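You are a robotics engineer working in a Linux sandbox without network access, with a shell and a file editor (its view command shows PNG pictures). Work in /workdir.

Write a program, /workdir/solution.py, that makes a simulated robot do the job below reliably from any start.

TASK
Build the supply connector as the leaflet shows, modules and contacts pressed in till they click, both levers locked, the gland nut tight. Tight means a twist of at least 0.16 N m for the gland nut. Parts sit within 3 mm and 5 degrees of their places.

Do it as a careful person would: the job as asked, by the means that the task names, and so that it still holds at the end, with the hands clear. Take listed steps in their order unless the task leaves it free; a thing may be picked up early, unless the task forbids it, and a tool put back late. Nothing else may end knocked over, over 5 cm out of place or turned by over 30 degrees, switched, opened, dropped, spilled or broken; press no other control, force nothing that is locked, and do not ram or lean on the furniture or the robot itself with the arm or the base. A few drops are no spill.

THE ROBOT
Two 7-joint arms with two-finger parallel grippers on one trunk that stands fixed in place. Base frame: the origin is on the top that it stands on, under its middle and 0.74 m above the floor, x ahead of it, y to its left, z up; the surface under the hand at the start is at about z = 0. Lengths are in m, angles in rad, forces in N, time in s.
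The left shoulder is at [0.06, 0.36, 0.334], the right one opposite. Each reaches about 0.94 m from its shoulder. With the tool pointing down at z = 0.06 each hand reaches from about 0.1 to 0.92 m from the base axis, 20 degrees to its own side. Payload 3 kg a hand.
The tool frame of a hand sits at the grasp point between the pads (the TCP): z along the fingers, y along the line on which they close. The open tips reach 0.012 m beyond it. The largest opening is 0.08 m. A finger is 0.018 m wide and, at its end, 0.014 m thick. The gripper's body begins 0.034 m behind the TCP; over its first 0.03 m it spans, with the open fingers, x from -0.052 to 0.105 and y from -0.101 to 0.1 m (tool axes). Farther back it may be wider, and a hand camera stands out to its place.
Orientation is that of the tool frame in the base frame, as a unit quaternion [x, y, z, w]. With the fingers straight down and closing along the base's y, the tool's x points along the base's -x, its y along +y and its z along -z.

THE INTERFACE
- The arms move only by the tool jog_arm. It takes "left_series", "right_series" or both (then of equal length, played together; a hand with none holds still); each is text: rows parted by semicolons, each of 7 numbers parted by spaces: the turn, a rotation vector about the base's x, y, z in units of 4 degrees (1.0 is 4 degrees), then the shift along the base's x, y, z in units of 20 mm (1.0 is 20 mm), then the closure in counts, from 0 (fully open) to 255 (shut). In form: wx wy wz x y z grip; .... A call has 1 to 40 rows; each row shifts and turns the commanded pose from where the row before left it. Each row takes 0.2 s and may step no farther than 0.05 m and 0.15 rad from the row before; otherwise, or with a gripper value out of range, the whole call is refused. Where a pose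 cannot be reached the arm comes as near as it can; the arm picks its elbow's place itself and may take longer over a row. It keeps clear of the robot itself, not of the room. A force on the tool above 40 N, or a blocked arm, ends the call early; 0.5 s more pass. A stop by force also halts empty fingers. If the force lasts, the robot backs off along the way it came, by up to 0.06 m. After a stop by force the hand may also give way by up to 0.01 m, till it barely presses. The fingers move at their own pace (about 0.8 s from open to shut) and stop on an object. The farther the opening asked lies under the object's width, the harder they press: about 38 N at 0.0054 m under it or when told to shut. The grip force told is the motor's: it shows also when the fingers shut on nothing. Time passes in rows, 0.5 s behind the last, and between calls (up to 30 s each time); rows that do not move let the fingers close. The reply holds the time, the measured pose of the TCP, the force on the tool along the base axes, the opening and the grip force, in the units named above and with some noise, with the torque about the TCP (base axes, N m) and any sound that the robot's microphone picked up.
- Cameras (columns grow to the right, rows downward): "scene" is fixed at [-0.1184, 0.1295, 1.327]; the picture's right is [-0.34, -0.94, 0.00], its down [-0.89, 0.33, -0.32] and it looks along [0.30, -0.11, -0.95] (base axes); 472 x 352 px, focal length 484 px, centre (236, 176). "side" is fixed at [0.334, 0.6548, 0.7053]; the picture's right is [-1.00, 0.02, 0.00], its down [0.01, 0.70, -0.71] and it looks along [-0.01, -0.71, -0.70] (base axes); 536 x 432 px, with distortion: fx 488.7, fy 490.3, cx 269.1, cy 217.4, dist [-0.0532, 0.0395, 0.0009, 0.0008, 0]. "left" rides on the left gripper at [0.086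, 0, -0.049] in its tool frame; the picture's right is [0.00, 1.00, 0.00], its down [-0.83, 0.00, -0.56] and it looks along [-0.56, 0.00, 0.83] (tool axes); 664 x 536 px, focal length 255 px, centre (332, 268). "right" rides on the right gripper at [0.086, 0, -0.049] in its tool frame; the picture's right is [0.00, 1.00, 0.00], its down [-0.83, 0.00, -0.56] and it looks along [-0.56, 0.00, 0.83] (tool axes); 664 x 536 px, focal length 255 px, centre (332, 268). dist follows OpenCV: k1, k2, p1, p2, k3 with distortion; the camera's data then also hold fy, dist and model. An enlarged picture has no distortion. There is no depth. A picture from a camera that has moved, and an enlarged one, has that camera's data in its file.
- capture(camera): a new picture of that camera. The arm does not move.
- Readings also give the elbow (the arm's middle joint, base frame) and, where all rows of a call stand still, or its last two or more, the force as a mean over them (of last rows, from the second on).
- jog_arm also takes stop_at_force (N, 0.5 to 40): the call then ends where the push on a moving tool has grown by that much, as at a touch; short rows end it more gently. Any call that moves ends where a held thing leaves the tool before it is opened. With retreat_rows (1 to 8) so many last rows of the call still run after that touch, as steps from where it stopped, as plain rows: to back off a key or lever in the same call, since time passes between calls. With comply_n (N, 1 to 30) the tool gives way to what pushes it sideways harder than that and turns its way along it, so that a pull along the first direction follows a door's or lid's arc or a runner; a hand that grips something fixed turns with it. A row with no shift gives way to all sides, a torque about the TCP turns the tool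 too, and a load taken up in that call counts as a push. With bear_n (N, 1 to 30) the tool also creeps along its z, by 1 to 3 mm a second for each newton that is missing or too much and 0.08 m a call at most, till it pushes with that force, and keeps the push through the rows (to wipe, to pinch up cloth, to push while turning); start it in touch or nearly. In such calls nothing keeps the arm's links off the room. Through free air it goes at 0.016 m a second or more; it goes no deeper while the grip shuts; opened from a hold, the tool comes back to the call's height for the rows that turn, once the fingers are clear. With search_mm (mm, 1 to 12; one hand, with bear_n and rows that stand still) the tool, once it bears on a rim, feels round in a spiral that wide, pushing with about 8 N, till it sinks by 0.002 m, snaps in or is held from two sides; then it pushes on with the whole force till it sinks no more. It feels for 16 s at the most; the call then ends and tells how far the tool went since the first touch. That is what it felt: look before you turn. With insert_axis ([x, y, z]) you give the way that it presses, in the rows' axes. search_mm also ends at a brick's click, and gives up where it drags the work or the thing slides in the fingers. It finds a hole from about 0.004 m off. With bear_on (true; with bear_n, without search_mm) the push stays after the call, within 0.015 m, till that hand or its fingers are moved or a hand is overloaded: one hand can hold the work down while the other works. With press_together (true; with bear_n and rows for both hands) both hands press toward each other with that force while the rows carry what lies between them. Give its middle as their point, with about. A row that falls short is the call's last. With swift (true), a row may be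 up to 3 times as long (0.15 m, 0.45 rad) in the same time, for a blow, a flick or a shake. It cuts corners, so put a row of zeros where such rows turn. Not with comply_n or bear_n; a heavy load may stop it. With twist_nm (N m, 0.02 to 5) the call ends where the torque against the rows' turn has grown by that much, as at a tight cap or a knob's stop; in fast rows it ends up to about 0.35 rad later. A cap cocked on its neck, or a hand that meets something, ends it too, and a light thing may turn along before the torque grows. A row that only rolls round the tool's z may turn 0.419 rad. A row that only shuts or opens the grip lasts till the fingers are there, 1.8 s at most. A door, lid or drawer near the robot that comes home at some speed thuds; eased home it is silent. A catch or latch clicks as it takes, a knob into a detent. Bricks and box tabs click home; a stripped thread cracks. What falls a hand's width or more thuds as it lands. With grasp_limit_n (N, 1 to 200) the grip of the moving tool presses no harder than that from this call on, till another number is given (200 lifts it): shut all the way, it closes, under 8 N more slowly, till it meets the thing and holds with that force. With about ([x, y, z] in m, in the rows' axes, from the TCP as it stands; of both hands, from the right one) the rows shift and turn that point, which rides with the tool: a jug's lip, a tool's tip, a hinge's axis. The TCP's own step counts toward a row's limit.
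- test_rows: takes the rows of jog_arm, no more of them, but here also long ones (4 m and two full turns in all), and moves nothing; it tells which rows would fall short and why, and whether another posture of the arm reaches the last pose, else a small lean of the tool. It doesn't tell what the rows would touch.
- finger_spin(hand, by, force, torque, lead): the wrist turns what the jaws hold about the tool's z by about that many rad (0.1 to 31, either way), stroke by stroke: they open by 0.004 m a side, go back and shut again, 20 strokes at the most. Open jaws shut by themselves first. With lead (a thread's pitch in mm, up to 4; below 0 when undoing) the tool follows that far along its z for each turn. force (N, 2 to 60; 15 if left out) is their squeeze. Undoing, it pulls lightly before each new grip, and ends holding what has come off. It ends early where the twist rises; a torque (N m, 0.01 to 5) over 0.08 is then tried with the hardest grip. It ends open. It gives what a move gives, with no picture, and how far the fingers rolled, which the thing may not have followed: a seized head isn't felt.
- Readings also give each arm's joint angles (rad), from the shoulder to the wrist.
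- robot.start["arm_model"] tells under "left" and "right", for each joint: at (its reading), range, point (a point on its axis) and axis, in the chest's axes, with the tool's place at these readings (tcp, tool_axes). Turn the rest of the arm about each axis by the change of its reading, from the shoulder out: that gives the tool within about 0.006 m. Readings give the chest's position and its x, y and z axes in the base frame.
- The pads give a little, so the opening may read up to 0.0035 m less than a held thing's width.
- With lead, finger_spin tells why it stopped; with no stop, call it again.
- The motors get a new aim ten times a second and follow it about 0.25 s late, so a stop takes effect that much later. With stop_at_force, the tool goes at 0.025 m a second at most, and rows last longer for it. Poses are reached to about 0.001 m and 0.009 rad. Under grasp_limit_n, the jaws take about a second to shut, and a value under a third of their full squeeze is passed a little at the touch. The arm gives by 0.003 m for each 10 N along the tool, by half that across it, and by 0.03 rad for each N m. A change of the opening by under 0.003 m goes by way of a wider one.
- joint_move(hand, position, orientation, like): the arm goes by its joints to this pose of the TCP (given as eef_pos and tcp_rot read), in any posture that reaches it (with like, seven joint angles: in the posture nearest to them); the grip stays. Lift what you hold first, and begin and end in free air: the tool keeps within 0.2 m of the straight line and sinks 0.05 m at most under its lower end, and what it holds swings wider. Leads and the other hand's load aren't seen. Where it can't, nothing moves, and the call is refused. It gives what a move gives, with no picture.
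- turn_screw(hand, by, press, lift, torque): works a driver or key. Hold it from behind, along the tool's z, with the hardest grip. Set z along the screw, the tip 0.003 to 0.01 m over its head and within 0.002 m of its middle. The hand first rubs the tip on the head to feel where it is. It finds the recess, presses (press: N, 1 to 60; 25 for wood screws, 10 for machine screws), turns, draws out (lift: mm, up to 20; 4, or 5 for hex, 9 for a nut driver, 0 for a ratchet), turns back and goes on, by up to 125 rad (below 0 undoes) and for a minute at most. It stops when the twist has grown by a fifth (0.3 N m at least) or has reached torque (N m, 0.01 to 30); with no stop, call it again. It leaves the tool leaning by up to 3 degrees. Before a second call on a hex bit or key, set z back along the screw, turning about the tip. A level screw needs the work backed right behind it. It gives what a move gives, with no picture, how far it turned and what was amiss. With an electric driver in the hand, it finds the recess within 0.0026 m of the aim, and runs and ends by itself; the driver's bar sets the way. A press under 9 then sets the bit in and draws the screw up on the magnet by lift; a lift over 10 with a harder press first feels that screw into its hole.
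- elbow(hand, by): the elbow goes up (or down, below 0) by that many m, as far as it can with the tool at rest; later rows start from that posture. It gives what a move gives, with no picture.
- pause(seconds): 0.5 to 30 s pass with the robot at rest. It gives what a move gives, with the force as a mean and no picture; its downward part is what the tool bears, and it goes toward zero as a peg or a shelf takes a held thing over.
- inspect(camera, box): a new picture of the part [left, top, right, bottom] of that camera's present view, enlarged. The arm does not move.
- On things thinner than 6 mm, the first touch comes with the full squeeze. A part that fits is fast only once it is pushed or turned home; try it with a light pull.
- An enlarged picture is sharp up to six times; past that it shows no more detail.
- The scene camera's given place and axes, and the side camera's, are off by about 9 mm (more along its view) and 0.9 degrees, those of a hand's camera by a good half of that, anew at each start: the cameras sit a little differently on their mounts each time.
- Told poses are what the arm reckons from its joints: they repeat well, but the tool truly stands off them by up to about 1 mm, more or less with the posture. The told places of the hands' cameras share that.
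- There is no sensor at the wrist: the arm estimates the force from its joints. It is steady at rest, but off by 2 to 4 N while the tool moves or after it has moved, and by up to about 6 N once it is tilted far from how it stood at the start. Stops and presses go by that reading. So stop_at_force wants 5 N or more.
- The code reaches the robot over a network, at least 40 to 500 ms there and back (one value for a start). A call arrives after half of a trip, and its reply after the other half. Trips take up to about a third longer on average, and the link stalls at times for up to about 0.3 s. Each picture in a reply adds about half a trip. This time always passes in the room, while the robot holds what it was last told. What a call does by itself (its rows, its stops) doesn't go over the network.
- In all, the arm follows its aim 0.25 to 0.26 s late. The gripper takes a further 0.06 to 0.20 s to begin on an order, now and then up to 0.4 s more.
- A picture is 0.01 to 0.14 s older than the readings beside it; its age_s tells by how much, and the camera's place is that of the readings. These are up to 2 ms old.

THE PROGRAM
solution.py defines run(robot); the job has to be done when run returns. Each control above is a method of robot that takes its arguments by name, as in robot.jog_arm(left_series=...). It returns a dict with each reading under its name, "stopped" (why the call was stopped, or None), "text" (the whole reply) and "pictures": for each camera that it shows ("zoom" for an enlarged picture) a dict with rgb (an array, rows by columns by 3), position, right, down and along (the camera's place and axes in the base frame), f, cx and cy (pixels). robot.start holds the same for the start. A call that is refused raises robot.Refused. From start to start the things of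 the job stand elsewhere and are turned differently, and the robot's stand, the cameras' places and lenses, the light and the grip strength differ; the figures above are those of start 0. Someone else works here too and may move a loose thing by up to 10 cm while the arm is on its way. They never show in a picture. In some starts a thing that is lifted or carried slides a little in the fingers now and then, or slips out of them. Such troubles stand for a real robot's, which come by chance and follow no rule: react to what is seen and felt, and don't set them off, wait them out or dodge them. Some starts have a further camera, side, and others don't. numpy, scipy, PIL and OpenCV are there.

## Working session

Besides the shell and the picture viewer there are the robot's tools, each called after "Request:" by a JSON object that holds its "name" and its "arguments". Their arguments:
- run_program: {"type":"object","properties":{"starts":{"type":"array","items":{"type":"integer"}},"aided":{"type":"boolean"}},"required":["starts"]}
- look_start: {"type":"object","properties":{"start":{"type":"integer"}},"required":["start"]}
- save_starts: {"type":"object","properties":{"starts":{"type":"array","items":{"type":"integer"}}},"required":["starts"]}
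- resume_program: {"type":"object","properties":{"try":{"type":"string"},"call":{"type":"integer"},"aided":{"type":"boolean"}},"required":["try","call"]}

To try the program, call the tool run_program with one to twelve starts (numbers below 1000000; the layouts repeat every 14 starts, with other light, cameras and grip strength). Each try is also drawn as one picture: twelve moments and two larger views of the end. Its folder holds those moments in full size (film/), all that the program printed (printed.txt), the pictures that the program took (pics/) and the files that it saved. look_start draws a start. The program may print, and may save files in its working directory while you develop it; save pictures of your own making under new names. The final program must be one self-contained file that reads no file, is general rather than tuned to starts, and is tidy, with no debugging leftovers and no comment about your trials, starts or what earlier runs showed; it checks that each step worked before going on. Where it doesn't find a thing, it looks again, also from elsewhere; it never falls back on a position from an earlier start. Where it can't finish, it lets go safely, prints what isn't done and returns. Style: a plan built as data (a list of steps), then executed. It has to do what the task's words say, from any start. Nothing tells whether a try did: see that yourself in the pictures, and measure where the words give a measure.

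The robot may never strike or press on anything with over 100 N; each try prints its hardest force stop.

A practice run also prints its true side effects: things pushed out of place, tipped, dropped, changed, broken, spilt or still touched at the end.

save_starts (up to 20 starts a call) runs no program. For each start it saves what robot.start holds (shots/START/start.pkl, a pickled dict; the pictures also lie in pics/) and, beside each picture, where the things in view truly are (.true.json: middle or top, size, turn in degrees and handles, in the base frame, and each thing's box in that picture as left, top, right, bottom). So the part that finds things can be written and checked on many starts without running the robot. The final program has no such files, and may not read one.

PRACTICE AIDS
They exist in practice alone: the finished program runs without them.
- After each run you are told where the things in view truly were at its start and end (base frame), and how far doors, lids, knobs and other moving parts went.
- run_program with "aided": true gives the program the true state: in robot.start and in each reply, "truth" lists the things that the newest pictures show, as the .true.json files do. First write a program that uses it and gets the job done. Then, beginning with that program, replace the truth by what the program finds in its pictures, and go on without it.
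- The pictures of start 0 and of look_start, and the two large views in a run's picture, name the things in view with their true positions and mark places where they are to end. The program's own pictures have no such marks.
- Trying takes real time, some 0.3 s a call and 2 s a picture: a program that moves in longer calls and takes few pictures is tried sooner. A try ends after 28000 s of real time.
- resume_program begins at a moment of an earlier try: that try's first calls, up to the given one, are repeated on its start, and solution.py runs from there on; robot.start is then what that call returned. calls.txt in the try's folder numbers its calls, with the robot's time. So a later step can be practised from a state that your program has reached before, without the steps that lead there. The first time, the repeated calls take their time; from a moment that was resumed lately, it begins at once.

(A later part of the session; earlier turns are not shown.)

View /workdir/w/v.png

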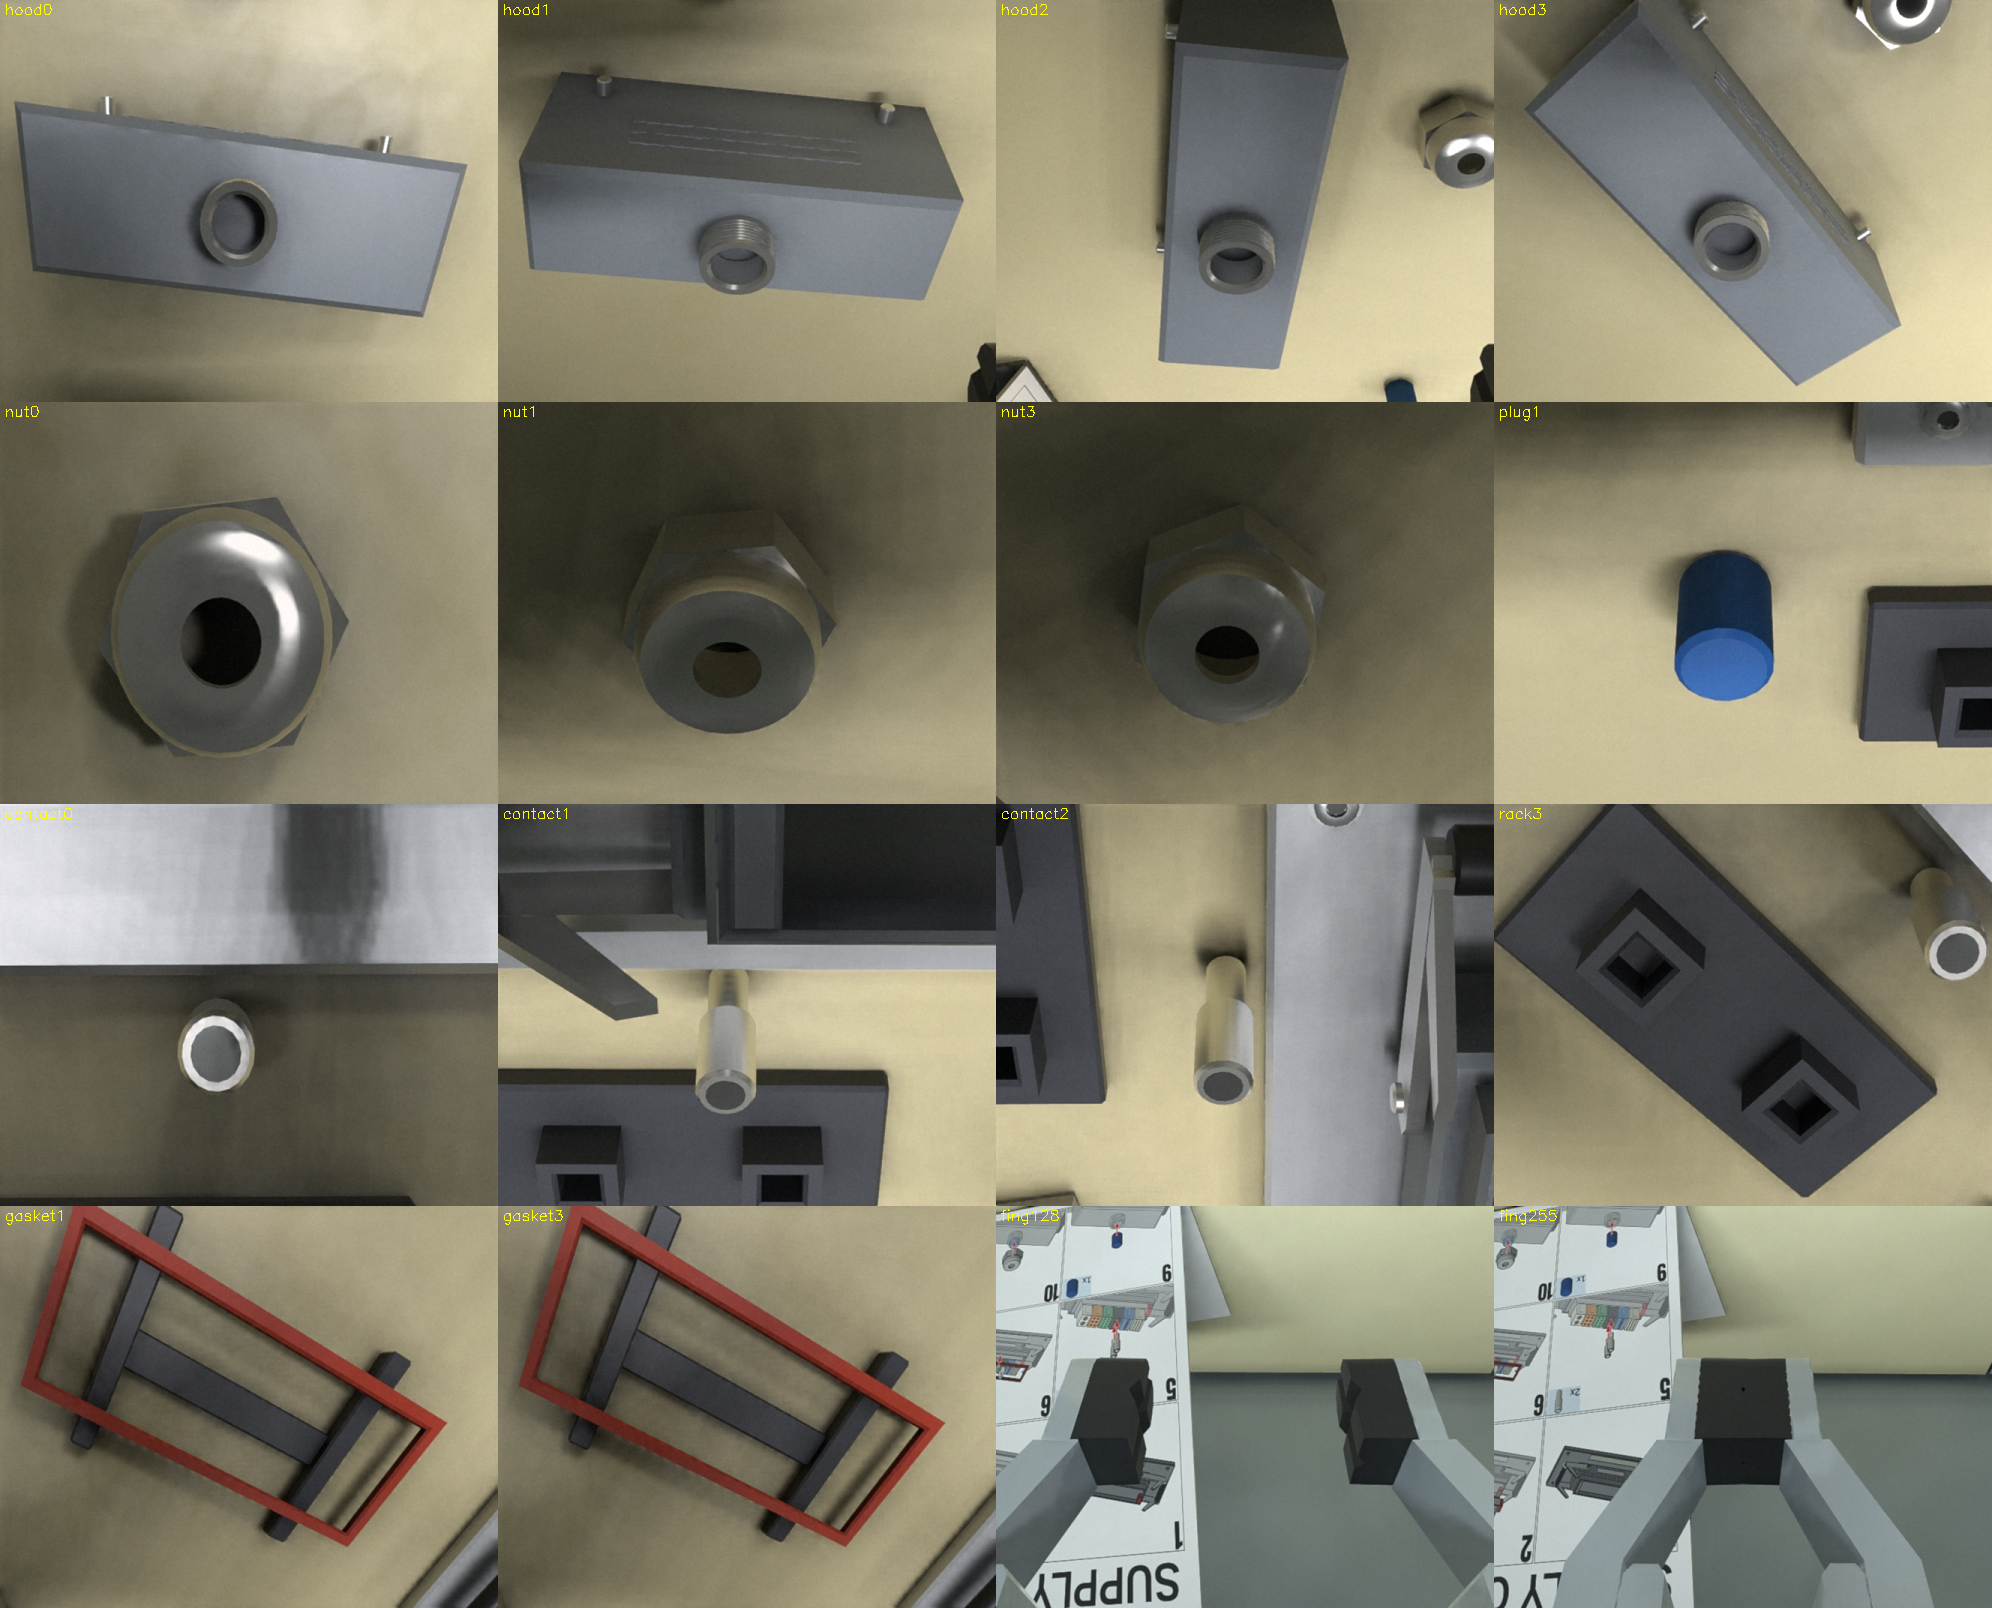

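```bash
cd /workdir; cat > w/k0.py <<'E'
import numpy as np, json, glob, pickle
from scipy.spatial.transform import Rotation as Rot
def Rz(a):
    c,s=np.cos(a),np.sin(a); o=np.zeros_like(c); return np.stack([c,-s,o,s,c,o,o,o,o+1],-1).reshape(np.shape(a)+(3,3))
def Ry(a):
    c,s=np.cos(a),np.sin(a); o=np.zeros_like(c); return np.stack([c,o,s,o,o+1,o,-s,o,c],-1).reshape(np.shape(a)+(3,3))
M=np.diag([1.,-1,1])
def fk(h,q):
    R3=Rz(q[0])@Ry(q[1])@Rz(q[2]); R4=R3@Ry(q[3]); R6=R4@Rz(q[4])@Ry(q[5]); R=R6@Rz(q[6])
    E=np.array([0.06,-0.36,0.334])+R3@[0.0825,0,0.316]; W=E+R4@[-0.0825,0,0.384]; p=W+R6@[-0.088,0,0.2068]
    return (M@p,M@R@M) if h=='left' else (p,R)
if __name__=='__main__':
  for f in sorted(glob.glob('runs/00[567]*/*.json'))[::6]:
    c=json.load(open(f)); p,R=fk(c['hand'],np.array(c['q']))
    print(c['hand'],np.round((p-c['tcp'])*1e3,1),np.round(np.degrees((Rot.from_matrix(R)*Rot.from_quat(c['quat']).inv()).as_rotvec()),2),c['q'])
  for i in range(0,14,2):
    s=pickle.load(open(f'shots/{i}/start.pkl','rb'))
    for h in ('left','right'):
        p,R=fk(h,np.array(s[h+'_joint angles'])); print(i,h,np.round((p-s[h+'_eef_pos'])*1e3,1),s['arm_model'][h]['point'][0])
E
python3 w/k0.py
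```

```text
left [-0.2 -0.8  0.4] [0.01 0.   0.  ] [0.407, -0.237, 0.524, 2.594, 0.173, 0.757, 0.791]
left [ 1.  -0.5  0.8] [-0.07 -0.07 -0.  ] [0.518, -0.19, 0.677, 2.801, 0.25, 0.499, 0.974]
left [-0.2 -0.3  0.3] [ 0.04 -0.02 -0.04] [0.688, -0.206, 0.34, 2.854, 0.141, 0.489, -0.675]
left [-0.6 -0.3  0. ] [-0.08  0.03  0.03] [0.705, -0.106, 0.422, 2.538, 0.072, 0.7, -0.499]
left [-0.5 -0.1 -0.1] [ 0.04  0.08 -0.03] [0.792, -0.105, 0.215, 2.712, 0.038, 0.529, -2.171]
left [0.2 0.2 0.1] [ 0.01 -0.04  0.04] [0.723, 0.124, 0.155, 2.606, -0.058, 0.408, -2.215]
left [-0.3  0.1 -0.4] [0.02 0.11 0.03] [0.279, 0.147, 0.335, 2.513, -0.103, 0.492, 0.702]
left [-0.   0.3  0.1] [ 0.09 -0.03 -0.03] [0.204, 0.047, 0.428, 2.777, -0.065, 0.319, -0.878]
left [-0.2 -0.3 -0. ] [ 0.06 -0.01 -0.01] [-1.138, -0.89, 1.627, 2.747, 1.318, 0.93, -3.255]
right [-0.2  0.1 -0.1] [0.05 0.1  0.01] [-0.562, -0.768, 1.522, 2.751, 1.148, 0.866, -1.609]
left [ 0.6 -0.3  0.9] [ 0.02 -0.12 -0.02] [-0.801, -1.239, 0.878, 2.782, 0.819, 1.478, -0.52]
left [0.1 0.2 0. ] [ 0.   -0.1   0.04] [-0.414, -1.682, 1.566, 3.033, 1.573, 1.679, -1.714]
right [-0.   0.1  0.2] [-0.01  0.02  0.02] [0.087, -0.236, -0.031, 2.854, -0.019, 0.522, 0.073]
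right [ 0.1 -0.8  0.3] [ 0.03  0.01 -0.06] [-0.744, -1.023, 1.527, 2.817, 1.339, 1.073, -1.953]
right [-0.2  0.1 -0.2] [0.01 0.01 0.04] [-0.492, -0.778, 1.41, 2.421, 0.899, 1.093, 0.328]
right [0.3 0.2 0.5] [ 0.11 -0.06 -0.1 ] [-0.12, -0.284, 1.265, 2.728, 0.525, 0.562, -0.894]
right [0.2 0.  0.3] [ 0.    0.   -0.02] [-0.07, -0.031, 1.124, 2.599, 0.049, 0.56, -2.131]
0 left [ 0.1  0.5 -0. ] [0.06, 0.36, 0.0]
0 right [0.4 0.6 1.1] [0.06, -0.36, 0.0]
2 left [ 0.4 -0.1 -0.1] [0.06, 0.36, 0.0]
2 right [-0.2 -0.7  0.1] [0.06, -0.36, 0.0]
4 left [-0.6 -0.4 -0.4] [0.06, 0.36, 0.0]
4 right [-0.2  0.3  0.1] [0.06, -0.36, 0.0]
6 left [-0.3 -0.4 -0.9] [0.06, 0.36, 0.0]
6 right [-0.1  0.1  0.3] [0.06, -0.36, 0.0]
8 left [-0.1 -0.  -0.2] [0.06, 0.36, 0.0]
8 right [-0.4  0.  -0.1] [0.06, -0.36, 0.0]
10 left [0.1 0.3 0.3] [0.06, 0.36, 0.0]
10 right [ 0.1 -0.4  1. ] [0.06, -0.36, 0.0]
12 left [-0.1  0.3  0. ] [0.06, 0.36, 0.0]
12 right [0.3 0.  0.7] [0.06, -0.36, 0.0]
```

View /workdir/runs/007_start0/film.png

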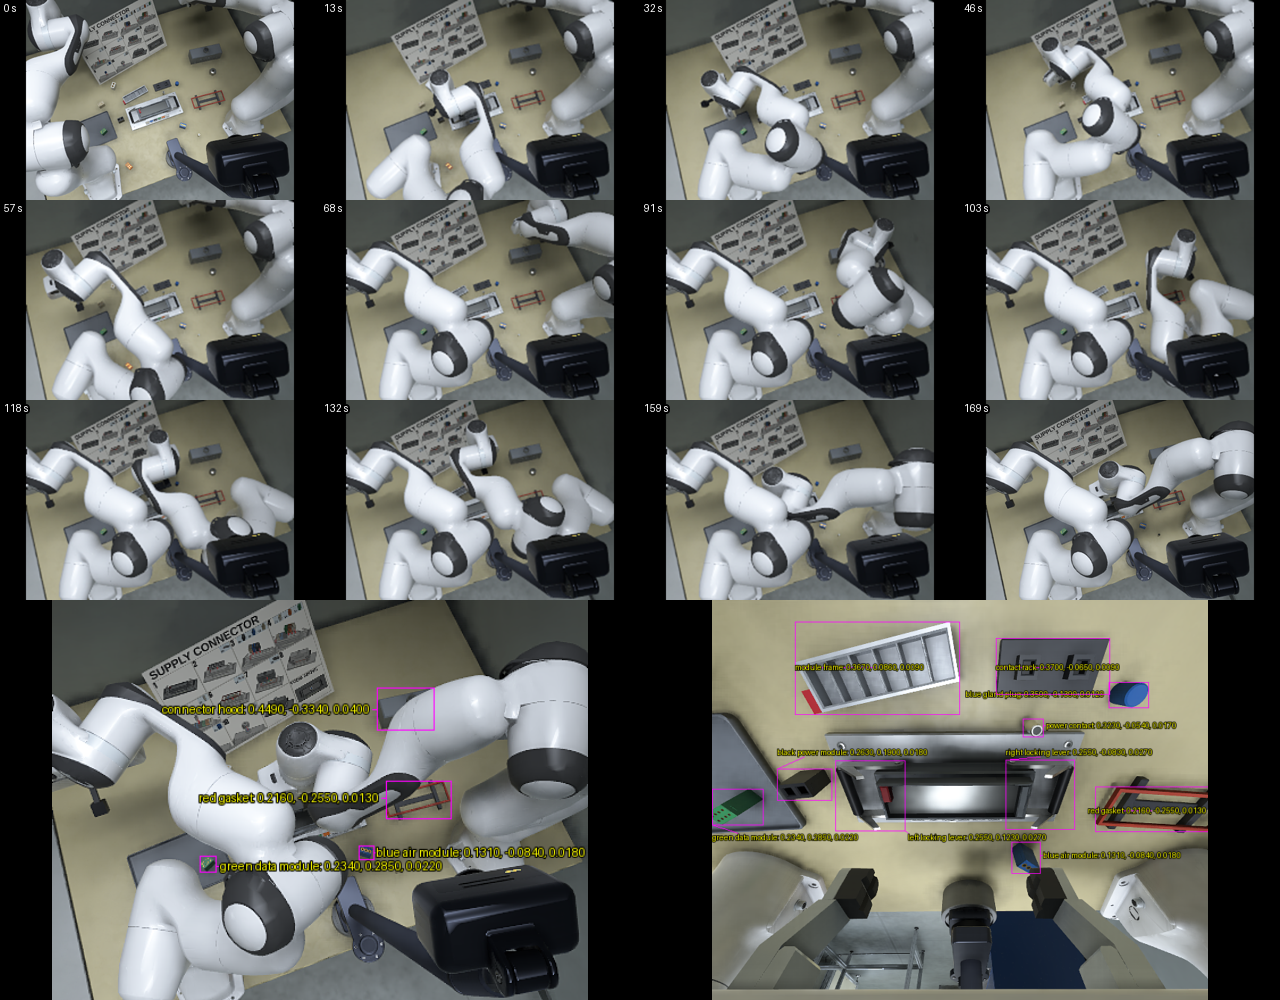

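```bash
cd /workdir; cat > w/ba.py <<'E'
import numpy as np, json, glob, cv2, pickle, sys
from scipy.spatial.transform import Rotation as Rot
from scipy.optimize import least_squares
def load(f):
    c=json.load(open(f)); c['rgb']=cv2.imread(f[:-5]+'.png')[...,::-1].copy(); c['name']=f.split('/')[-1][:-5]
    c['R']=Rot.from_matrix(np.array([c['right'],c['down'],c['along']]).T).as_matrix(); c['t']=np.array(c['position']); return c
def corr(c,x): return c['R']@Rot.from_rotvec(x[3:6]).as_matrix(), c['t']+c['R']@x[:3]
if __name__=='__main__':
  out={}
  for hand,pat in (('left','runs/005_start0/base*.json'),('right','runs/007_start0/rbase*.json')):
    V=[load(f) for f in sorted(glob.glob(pat))]
    sift=cv2.SIFT_create(contrastThreshold=0.02); bf=cv2.BFMatcher()
    for c in V:
        # plate-plane rectification makes the descriptors comparable
        K=np.array([[c['f'],0,c['cx']-.5],[0,c['f'],c['cy']-.5],[0,0,1]]); s=0.00025
        A=np.array([[s,0,0.17],[0,s,-0.14],[0,0,0.008]]); A[:,2]-=c['t']; H=K@c['R'].T@A
        g=cv2.warpPerspective(cv2.cvtColor(c['rgb'],cv2.COLOR_RGB2GRAY),H,(680,1280),flags=cv2.WARP_INVERSE_MAP|cv2.INTER_LINEAR)
        k,d=sift.detectAndCompute(g,None); c['xy']=np.array([p.pt for p in k]); c['uv']=cv2.perspectiveTransform(c['xy'][None],H)[0]+.5; c['d']=d
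    Mt=[]
    for i in range(len(V)):
        for j in range(i):
            if V[i]['name'].split('_')[0]==V[j]['name'].split('_')[0]: continue
            for a,b in bf.knnMatch(V[i]['d'],V[j]['d'],k=2):
                if a.distance<0.7*b.distance and np.linalg.norm(V[i]['xy'][a.queryIdx]-V[j]['xy'][a.trainIdx])<80 and V[i]['xy'][a.queryIdx][0]<250: Mt.append((i,j,*V[i]['uv'][a.queryIdx],*V[j]['uv'][a.trainIdx]))
    Mt=np.array(Mt); I=Mt[:,0].astype(int); J=Mt[:,1].astype(int); print(hand,len(Mt))
    f=np.array([c['f'] for c in V]); cc=np.array([[c['cx'],c['cy']] for c in V])
    def hit(x,I,uv):
        RT=[corr(c,x) for c in V]; R=np.array([a for a,b in RT])[I]; t=np.array([b for a,b in RT])[I]
        d=np.einsum('nij,nj->ni',R,np.c_[(uv-cc[I])/f[I,None],np.ones(len(I))]); return (t+d*((x[6]-t[:,2])/d[:,2])[:,None])[:,:2]
    fun=lambda x:(hit(x,I,Mt[:,2:4])-hit(x,J,Mt[:,4:6])).ravel()*1e3
    x=np.r_[np.zeros(6),0.008]
    for sc in (5,1,0.4): x=least_squares(lambda x:np.r_[fun(x),(x[6]-0.008)*1e3],x,loss='cauchy',f_scale=sc,x_scale=0.001).x
    print(np.round(x[:3]*1e3,2),np.round(np.degrees(x[3:6]),2),x[6],np.median(np.abs(fun(x))),np.median(np.abs(fun(np.r_[np.zeros(6),0.008]))))
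    out[hand]=x
  pickle.dump(out,open('w/he0.pkl','wb'))
E
python3 w/ba.py
```

```text
left 2189
[-1.06 -3.15  5.88] [-0.18  0.57 -0.55] 0.007955170463851965 0.11545468772146406 2.047567367553696
right 3209
[ 4.75 -3.74  0.85] [ 0.31 -0.17  0.16] 0.008055236164217877 0.10044142955001334 4.948524475097641
```

```bash
cd /workdir; cat > w/meas.py <<'E'
import numpy as np, glob, pickle, cv2
from ba import load, corr
HE=pickle.load(open('/workdir/w/he0.pkl','rb'))
def L(n,run=None):
    f=sorted(glob.glob(f'/workdir/runs/{run or "00[567]"}_*/{n}.json'))[0]
    c=load(f); c['R'],c['t']=corr(c,HE[c['hand']]); c['t']=c['t']+[0,0,DZ[c['hand']]]; return c
DZ={'left':0,'right':0}
def ray(c,u,v):
    d=c['R']@[(u-c['cx'])/c['f'],(v-c['cy'])/c['f'],1]; return d/np.linalg.norm(d)
def tri(*obs):
    A=np.zeros((3,3)); b=np.zeros(3); S=[]
    for n,u,v in obs:
        c=L(n) if isinstance(n,str) else n; d=ray(c,u,v); P=np.eye(3)-np.outer(d,d); A+=P; b+=P@c['t']; S.append((P,c['t']))
    x=np.linalg.solve(A,b); return x,max(np.linalg.norm(P@(x-t)) for P,t in S)
def hit(n,u,v,val,ax=2):
    c=L(n) if isinstance(n,str) else n; d=ray(c,u,v); return c['t']+d*(val-c['t'][ax])/d[ax]
def rect(c,O,U,V,ur,vr,s=0.0002,grid=10):
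    O,U,V=map(np.array,(O,U,V))
    K=np.array([[c['f'],0,c['cx']-.5],[0,c['f'],c['cy']-.5],[0,0,1]])
    A=np.c_[U*s,V*s,O+U*ur[0]*1e-3+V*vr[0]*1e-3-c['t']]
    w,h=int((ur[1]-ur[0])*1e-3/s),int((vr[1]-vr[0])*1e-3/s)
    g=cv2.warpPerspective(np.ascontiguousarray(c['rgb'][...,::-1]),K@c['R'].T@A,(w,h),flags=cv2.WARP_INVERSE_MAP|cv2.INTER_CUBIC)
    g=(255*(g/255.)**0.7).astype(np.uint8)
    o=g.copy()
    for a in range(-300,300,grid):
        x=int(round((a-ur[0])*1e-3/s)); y=int(round((a-vr[0])*1e-3/s))
        cv2.line(o,(x,0),(x,h),(0,255,255)); cv2.line(o,(0,y),(w,y),(0,255,255))
    g=cv2.addWeighted(g,.75,o,.25,0)
    for a in range(-300,300,grid):
        x=int(round((a-ur[0])*1e-3/s)); y=int(round((a-vr[0])*1e-3/s))
        cv2.putText(g,str(a),(x+1,10),0,.35,(0,255,255)); cv2.putText(g,str(a),(0,y-1),0,.35,(0,255,255))
    return g
E
cd w; python3 - <<'E'
from meas import *
B=np.array([0.255,0.02,0])
def T(n,*o,O=B): x,e=tri(*o); print(n,np.round((x-O)*1e3,1),round(e*1e3,2))
T('collar top --',('base0_2',299,116),('base1_2',282,262))
T('collar top -+',('base1_0',374,267),('base3_0',189,369),('base7_0',347,508))
T('collar top ++',('base1_0',306,487),('base3_0',479,370),('base7_0',277,336))
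T('collar bot -+',('base1_0',350,227),('base3_0',202,347))
T('collar bot ++',('base7_0',303,271),('base3_0',473,349))
T('shoulder --',('base0_2',277,72),('base1_2',267,188))
T('key top',('base0_0',1596-1328,296),('base1_0',1596-1328,928-536),('base3_0',1003-664,1510-1072))
T('pivot',('base1_0',1565-1328,655-536),('base0_0',1566-1328,21))
T('screw',('base1_0',1927-1328,551-536),('base3_0',704-664,1102-1072))
O=np.array([0,0,0])
T('frame top a',('frame0',621,97),('frame1',1268-664,204),('frame2',1499-1328,93),O=O)
T('frame top b',('frame0',607,311),('frame1',1264-664,332),('frame2',1703-1328,61),O=O)
T('frame top c',('frame0',74,409),('frame1',733-664,398),('frame2',1771-1328,478),O=O)
T('frame top d',('frame0',0,232),('frame1',669-664,284),('frame2',1635-1328,493),O=O)
T('frame bot',('frame1_0',96,691-536),('frame1',693-664,236),O=O)
T('black top',('black0',811-664,1251-1072),('black1',1517-1328,1400-1072),O=O)
T('black top',('black0',1181-664,1448-1072),('black1',1821-1328,1516-1072),O=O)
a=rect(L('base0_a'),[0.255,0.02,0.008],[0,-1,0],[-1,0,0],(-135,135),(-65,65),0.00017)
b=rect(L('rbase1_l'),[0.255,0.02,0.008],[0,-1,0],[-1,0,0],(-80,80),(32,62),0.00017*160/270,5)
cv2.imwrite('v.png',np.vstack([a,b[:,:a.shape[1]]]))
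E
```

```text
collar top -- [-21.  -77.   43.6] 0.63
collar top -+ [-23.4  76.   45.2] 0.39
collar top ++ [22.3 76.4 45.3] 0.34
collar bot -+ [-22.7  76.4  33.7] 0.35
collar bot ++ [22.9 76.3 34.1] 0.16
shoulder -- [-26.5 -82.8  31.5] 0.2
key top [ 0.9 65.  45.6] 0.46
pivot [-35.3  59.3  21.6] 0.19
screw [-48.6 119.7   8.3] 0.34
frame top a [336.5 141.5  15.9] 0.19
frame top b [374.1 148.6  15.8] 0.13
frame top c [398.1  21.8  16. ] 0.37
frame top d [360.8  14.   15.4] 0.36
frame bot [244.3  81.5 138.2] 0.03
black top [254.9 174.9  36.4] 0.8
black top [269.4 206.3  36.2] 0.83
```

View /workdir/w/v.png

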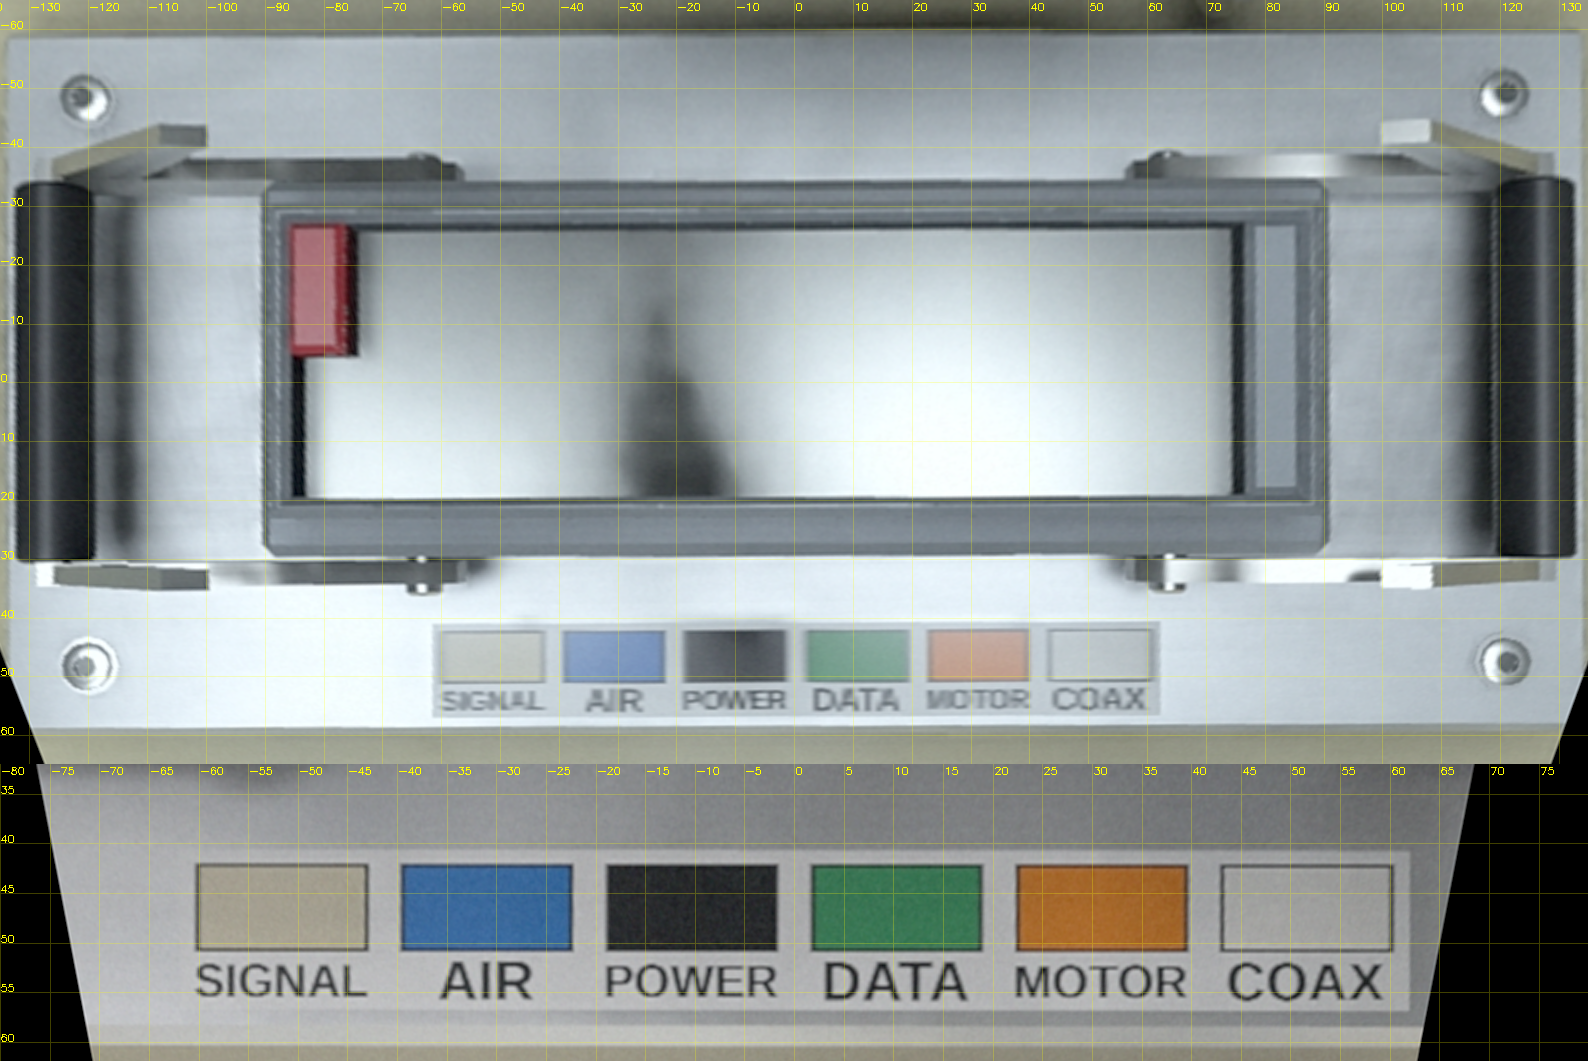

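```bash
cd /workdir/w; sed -i "s/^DZ=.*/DZ={'left':0.002,'right':0.002}/" meas.py; python3 - <<'E'
from meas import *
s=0.00008
O=[0.255,0.02,0.047]
a=rect(L('base0_0'),O,[0,1,0],[1,0,0],(50,90),(-32,32),s,5)
b=rect(L('base0_2'),O,[0,1,0],[1,0,0],(-90,-50),(-32,32),s,5)
O=[0.255,0.02,0.036]
c=rect(L('base3_0'),O,[0,1,0],[1,0,0],(50,90),(-32,32),s,5)
P=np.array([[336.5,141.5],[374.1,148.6],[398.1,21.8],[360.8,14.]])*1e-3; C=P.mean(0); U=(P[0]+P[1]-P[2]-P[3]); print(np.linalg.norm(U)/2,np.linalg.norm(P[1]+P[2]-P[0]-P[3])/2,C); U/=np.linalg.norm(U); V=np.array([U[1],-U[0]])
d=rect(L('frame0_1'),[*C,0.0178],[*U,0],[*V,0],(35,75),(-32,32),s,5)
e=rect(L('base1_0'),[0.255-0.033,0.02,0],[0,1,0],[0,0,-1],(48,128),(-62,0),s,5)
f=rect(L('frame0_0'),[*C,0.0178],[*U,0],[*V,0],(-70,10),(-31,31),s,5)
cv2.imwrite('v.png',np.vstack([np.hstack([b,a,c,d]),np.hstack([e,f])]))
E
```

```text
0.12942312389986574 0.03818383165686753 [0.367375 0.081475]Traceback (most recent call last):
  File "<stdin>", line 12, in <module>
    return _nx.concatenate(arrs, 0, dtype=dtype, casting=casting)
           ~~~~~~~~~~~~~~~^^^^^^^^^^^^^^^^^^^^^^^^^^^^^^^^^^^^^^^
ValueError: all the input array dimensions except for the concatenation axis must match exactly, but along dimension 1, the array at index 0 has size 1996 and the array at index 1 has size 1998
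```

View /workdir/w/v.png

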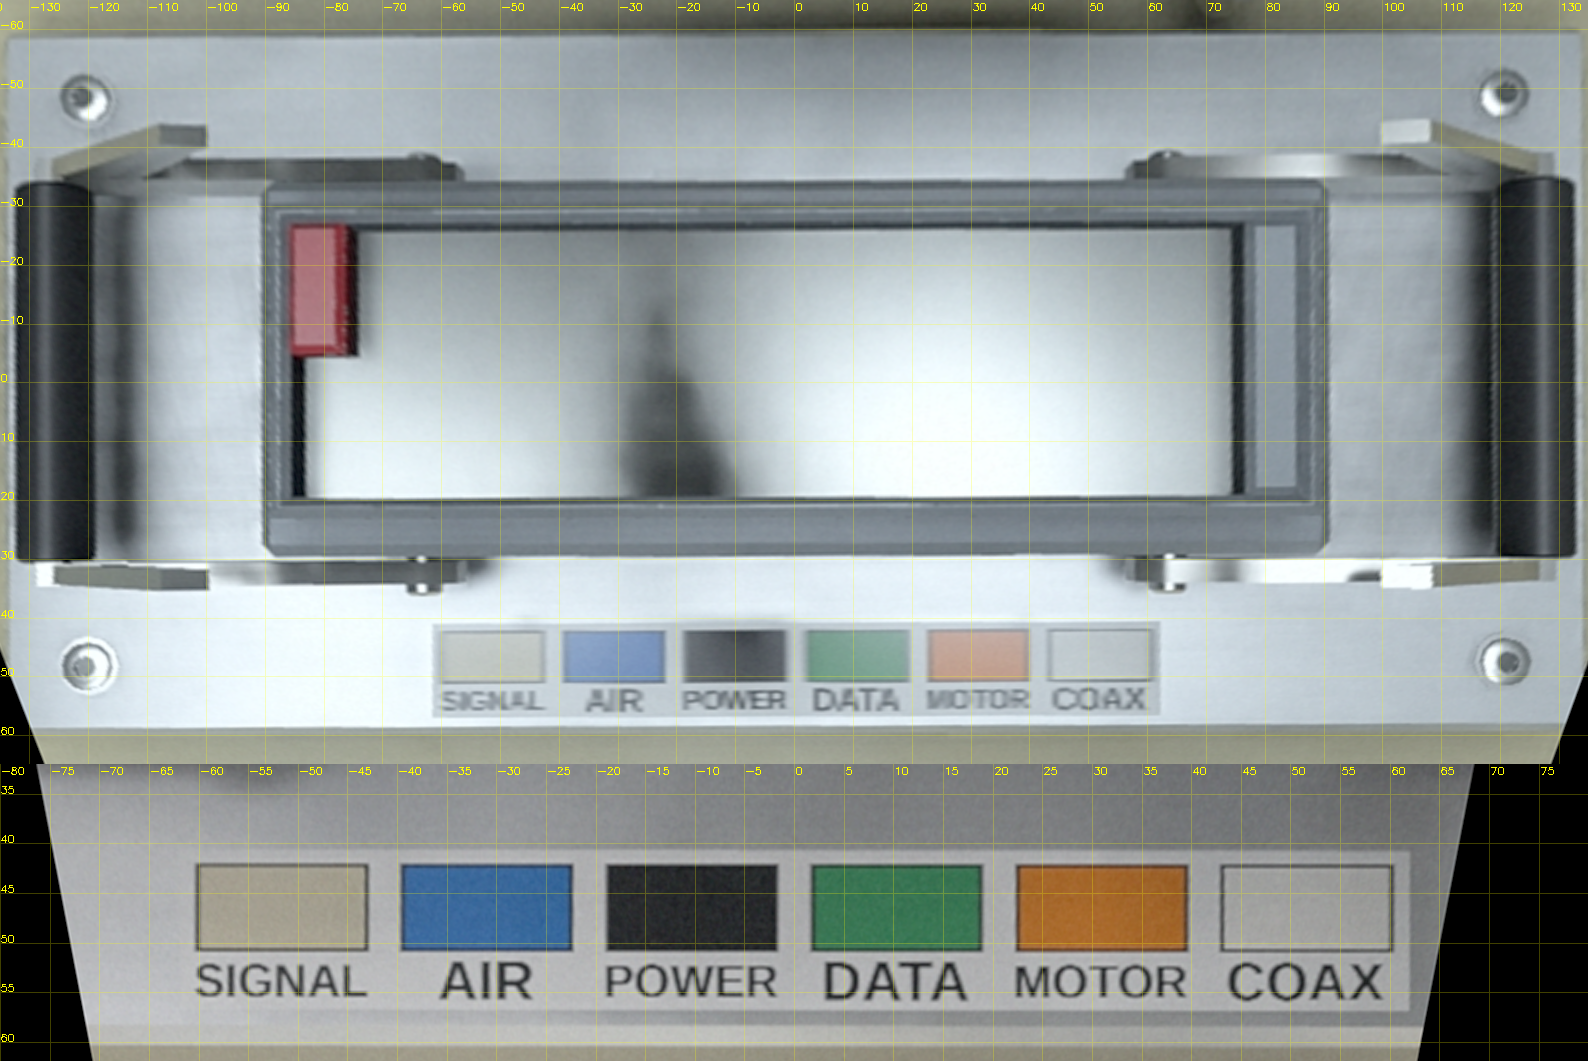

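```bash
cd /workdir/w; cat >> meas.py <<'E'
def grid(rows,out='/workdir/w/v.png'):
    R=[]
    for r in rows:
        h=max(i.shape[0] for i in r); R.append(np.hstack([cv2.copyMakeBorder(i,0,h-i.shape[0],0,2,0) for i in r]))
    w=max(i.shape[1] for i in R); cv2.imwrite(out,np.vstack([cv2.copyMakeBorder(i,0,2,0,w-i.shape[1],0) for i in R]))
E
rm v.png; python3 - <<'E'
from meas import *
s=0.0001
O=[0.255,0.02,0.047]
a=rect(L('base0_0'),O,[0,1,0],[1,0,0],(50,90),(-32,32),s,5)
b=rect(L('base0_2'),O,[0,1,0],[1,0,0],(-90,-50),(-32,32),s,5)
O=[0.255,0.02,0.036]
c=rect(L('base3_0'),O,[0,1,0],[1,0,0],(50,90),(-32,32),s,5)
P=np.array([[336.5,141.5],[374.1,148.6],[398.1,21.8],[360.8,14.]])*1e-3; C=P.mean(0); U=(P[0]+P[1]-P[2]-P[3]); U/=np.linalg.norm(U); V=np.array([U[1],-U[0]])
d=rect(L('frame0_1'),[*C,0.0178],[*U,0],[*V,0],(35,75),(-32,32),s,5)
e=rect(L('base1_0'),[0.255-0.033,0.02,0],[0,1,0],[0,0,-1],(48,128),(-62,0),s,5)
f=rect(L('frame0_0'),[*C,0.0178],[*U,0],[*V,0],(-70,10),(-31,31),s,5)
grid([[b,a,c,d],[e,f]])
E
```

```text
(no output)
```

View /workdir/w/v.png

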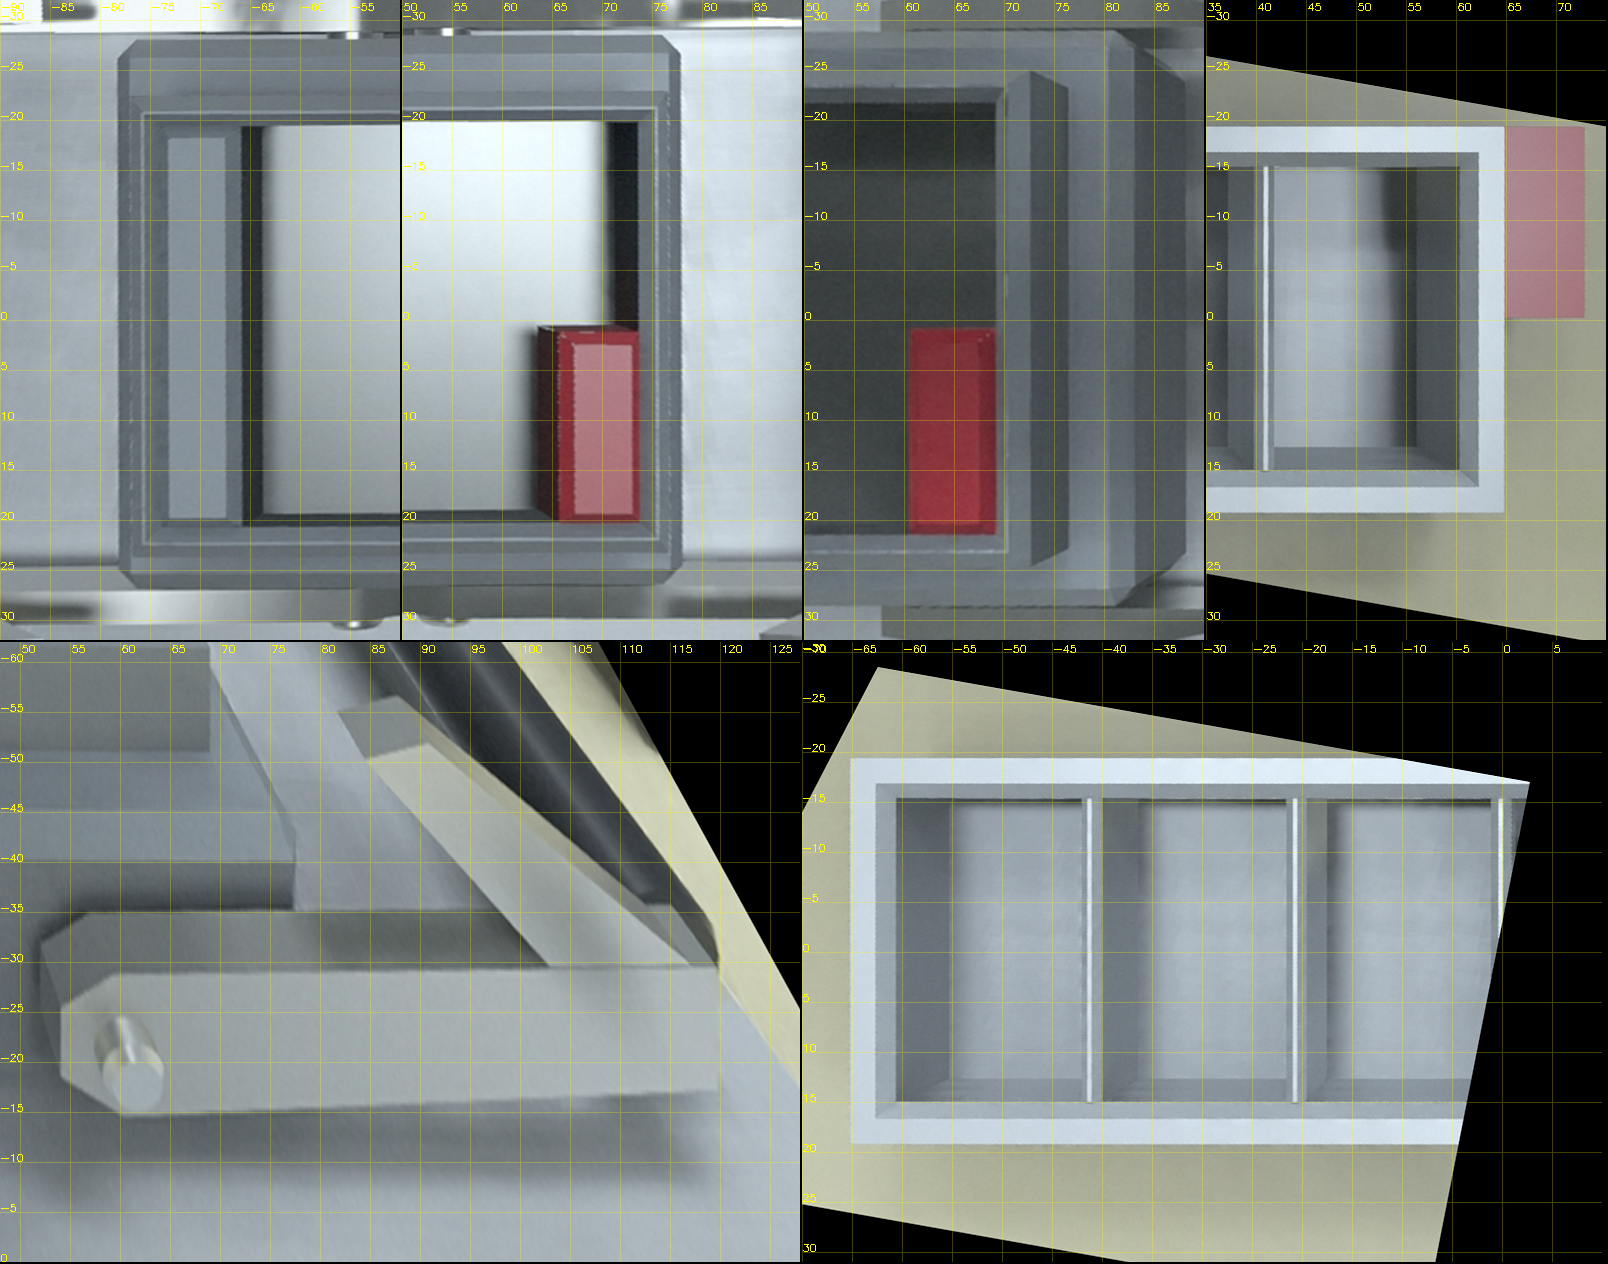

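```bash
cd /workdir/w; rm v.png; python3 - <<'E'
from meas import *
def ax(d): a=np.radians(d); return [np.cos(a),np.sin(a),0],[-np.sin(a),np.cos(a),0]
U,V=ax(-97); U=np.array(U);V=np.array(V); H=np.array([0.449,-0.334,0])
s=0.0002
a=rect(L('hood0'),H+[0,0,0.066],U,V,(-90,90),(-38,38),s)
b=rect(L('hood1'),H-V*0.0285,U,[0,0,-1],(-90,90),(-76,2),s)
U,V=ax(-95); 
c=rect(L('gasket3'),[0.216,-0.255,0.016],U,V,(-90,90),(-42,42),s)
s=0.00012
U,V=ax(6)
d=rect(L('black0','006'),[0.263,0.19,0.036],U,V,(-12,12),(-19,19),s*.8,2)
e=rect(L('nut0'),[0.349,-0.339,0.026],[1,0,0],[0,1,0],(-22,22),(-22,22),s,5)
f=rect(L('contact2'),[0.323,-0.054,0.0],[1,0,0],[0,0,-1],(-10,10),(-44,6),s,2)
g=rect(L('hood0'),H+[0,0,0.08],[1,0,0],[0,1,0],(-18,18),(-18,18),s,2)
h=rect(L('contact0'),[0.323,-0.054,0.034],[1,0,0],[0,1,0],(-10,10),(-10,10),s/2,2)
i=rect(L('nut1'),[0.349,-0.339,0.0],[0,1,0],[0,0,-1],(-22,22),(-44,20),s*1.3,5)
grid([[a,b],[c,d,e,f],[g,h,i,rect(L('rack0'),[0.37,-0.065,0.017],[0,1,0],[1,0,0],(-50,50),(-25,25),0.00015,5)]])
E
```

```text
(no output)
```

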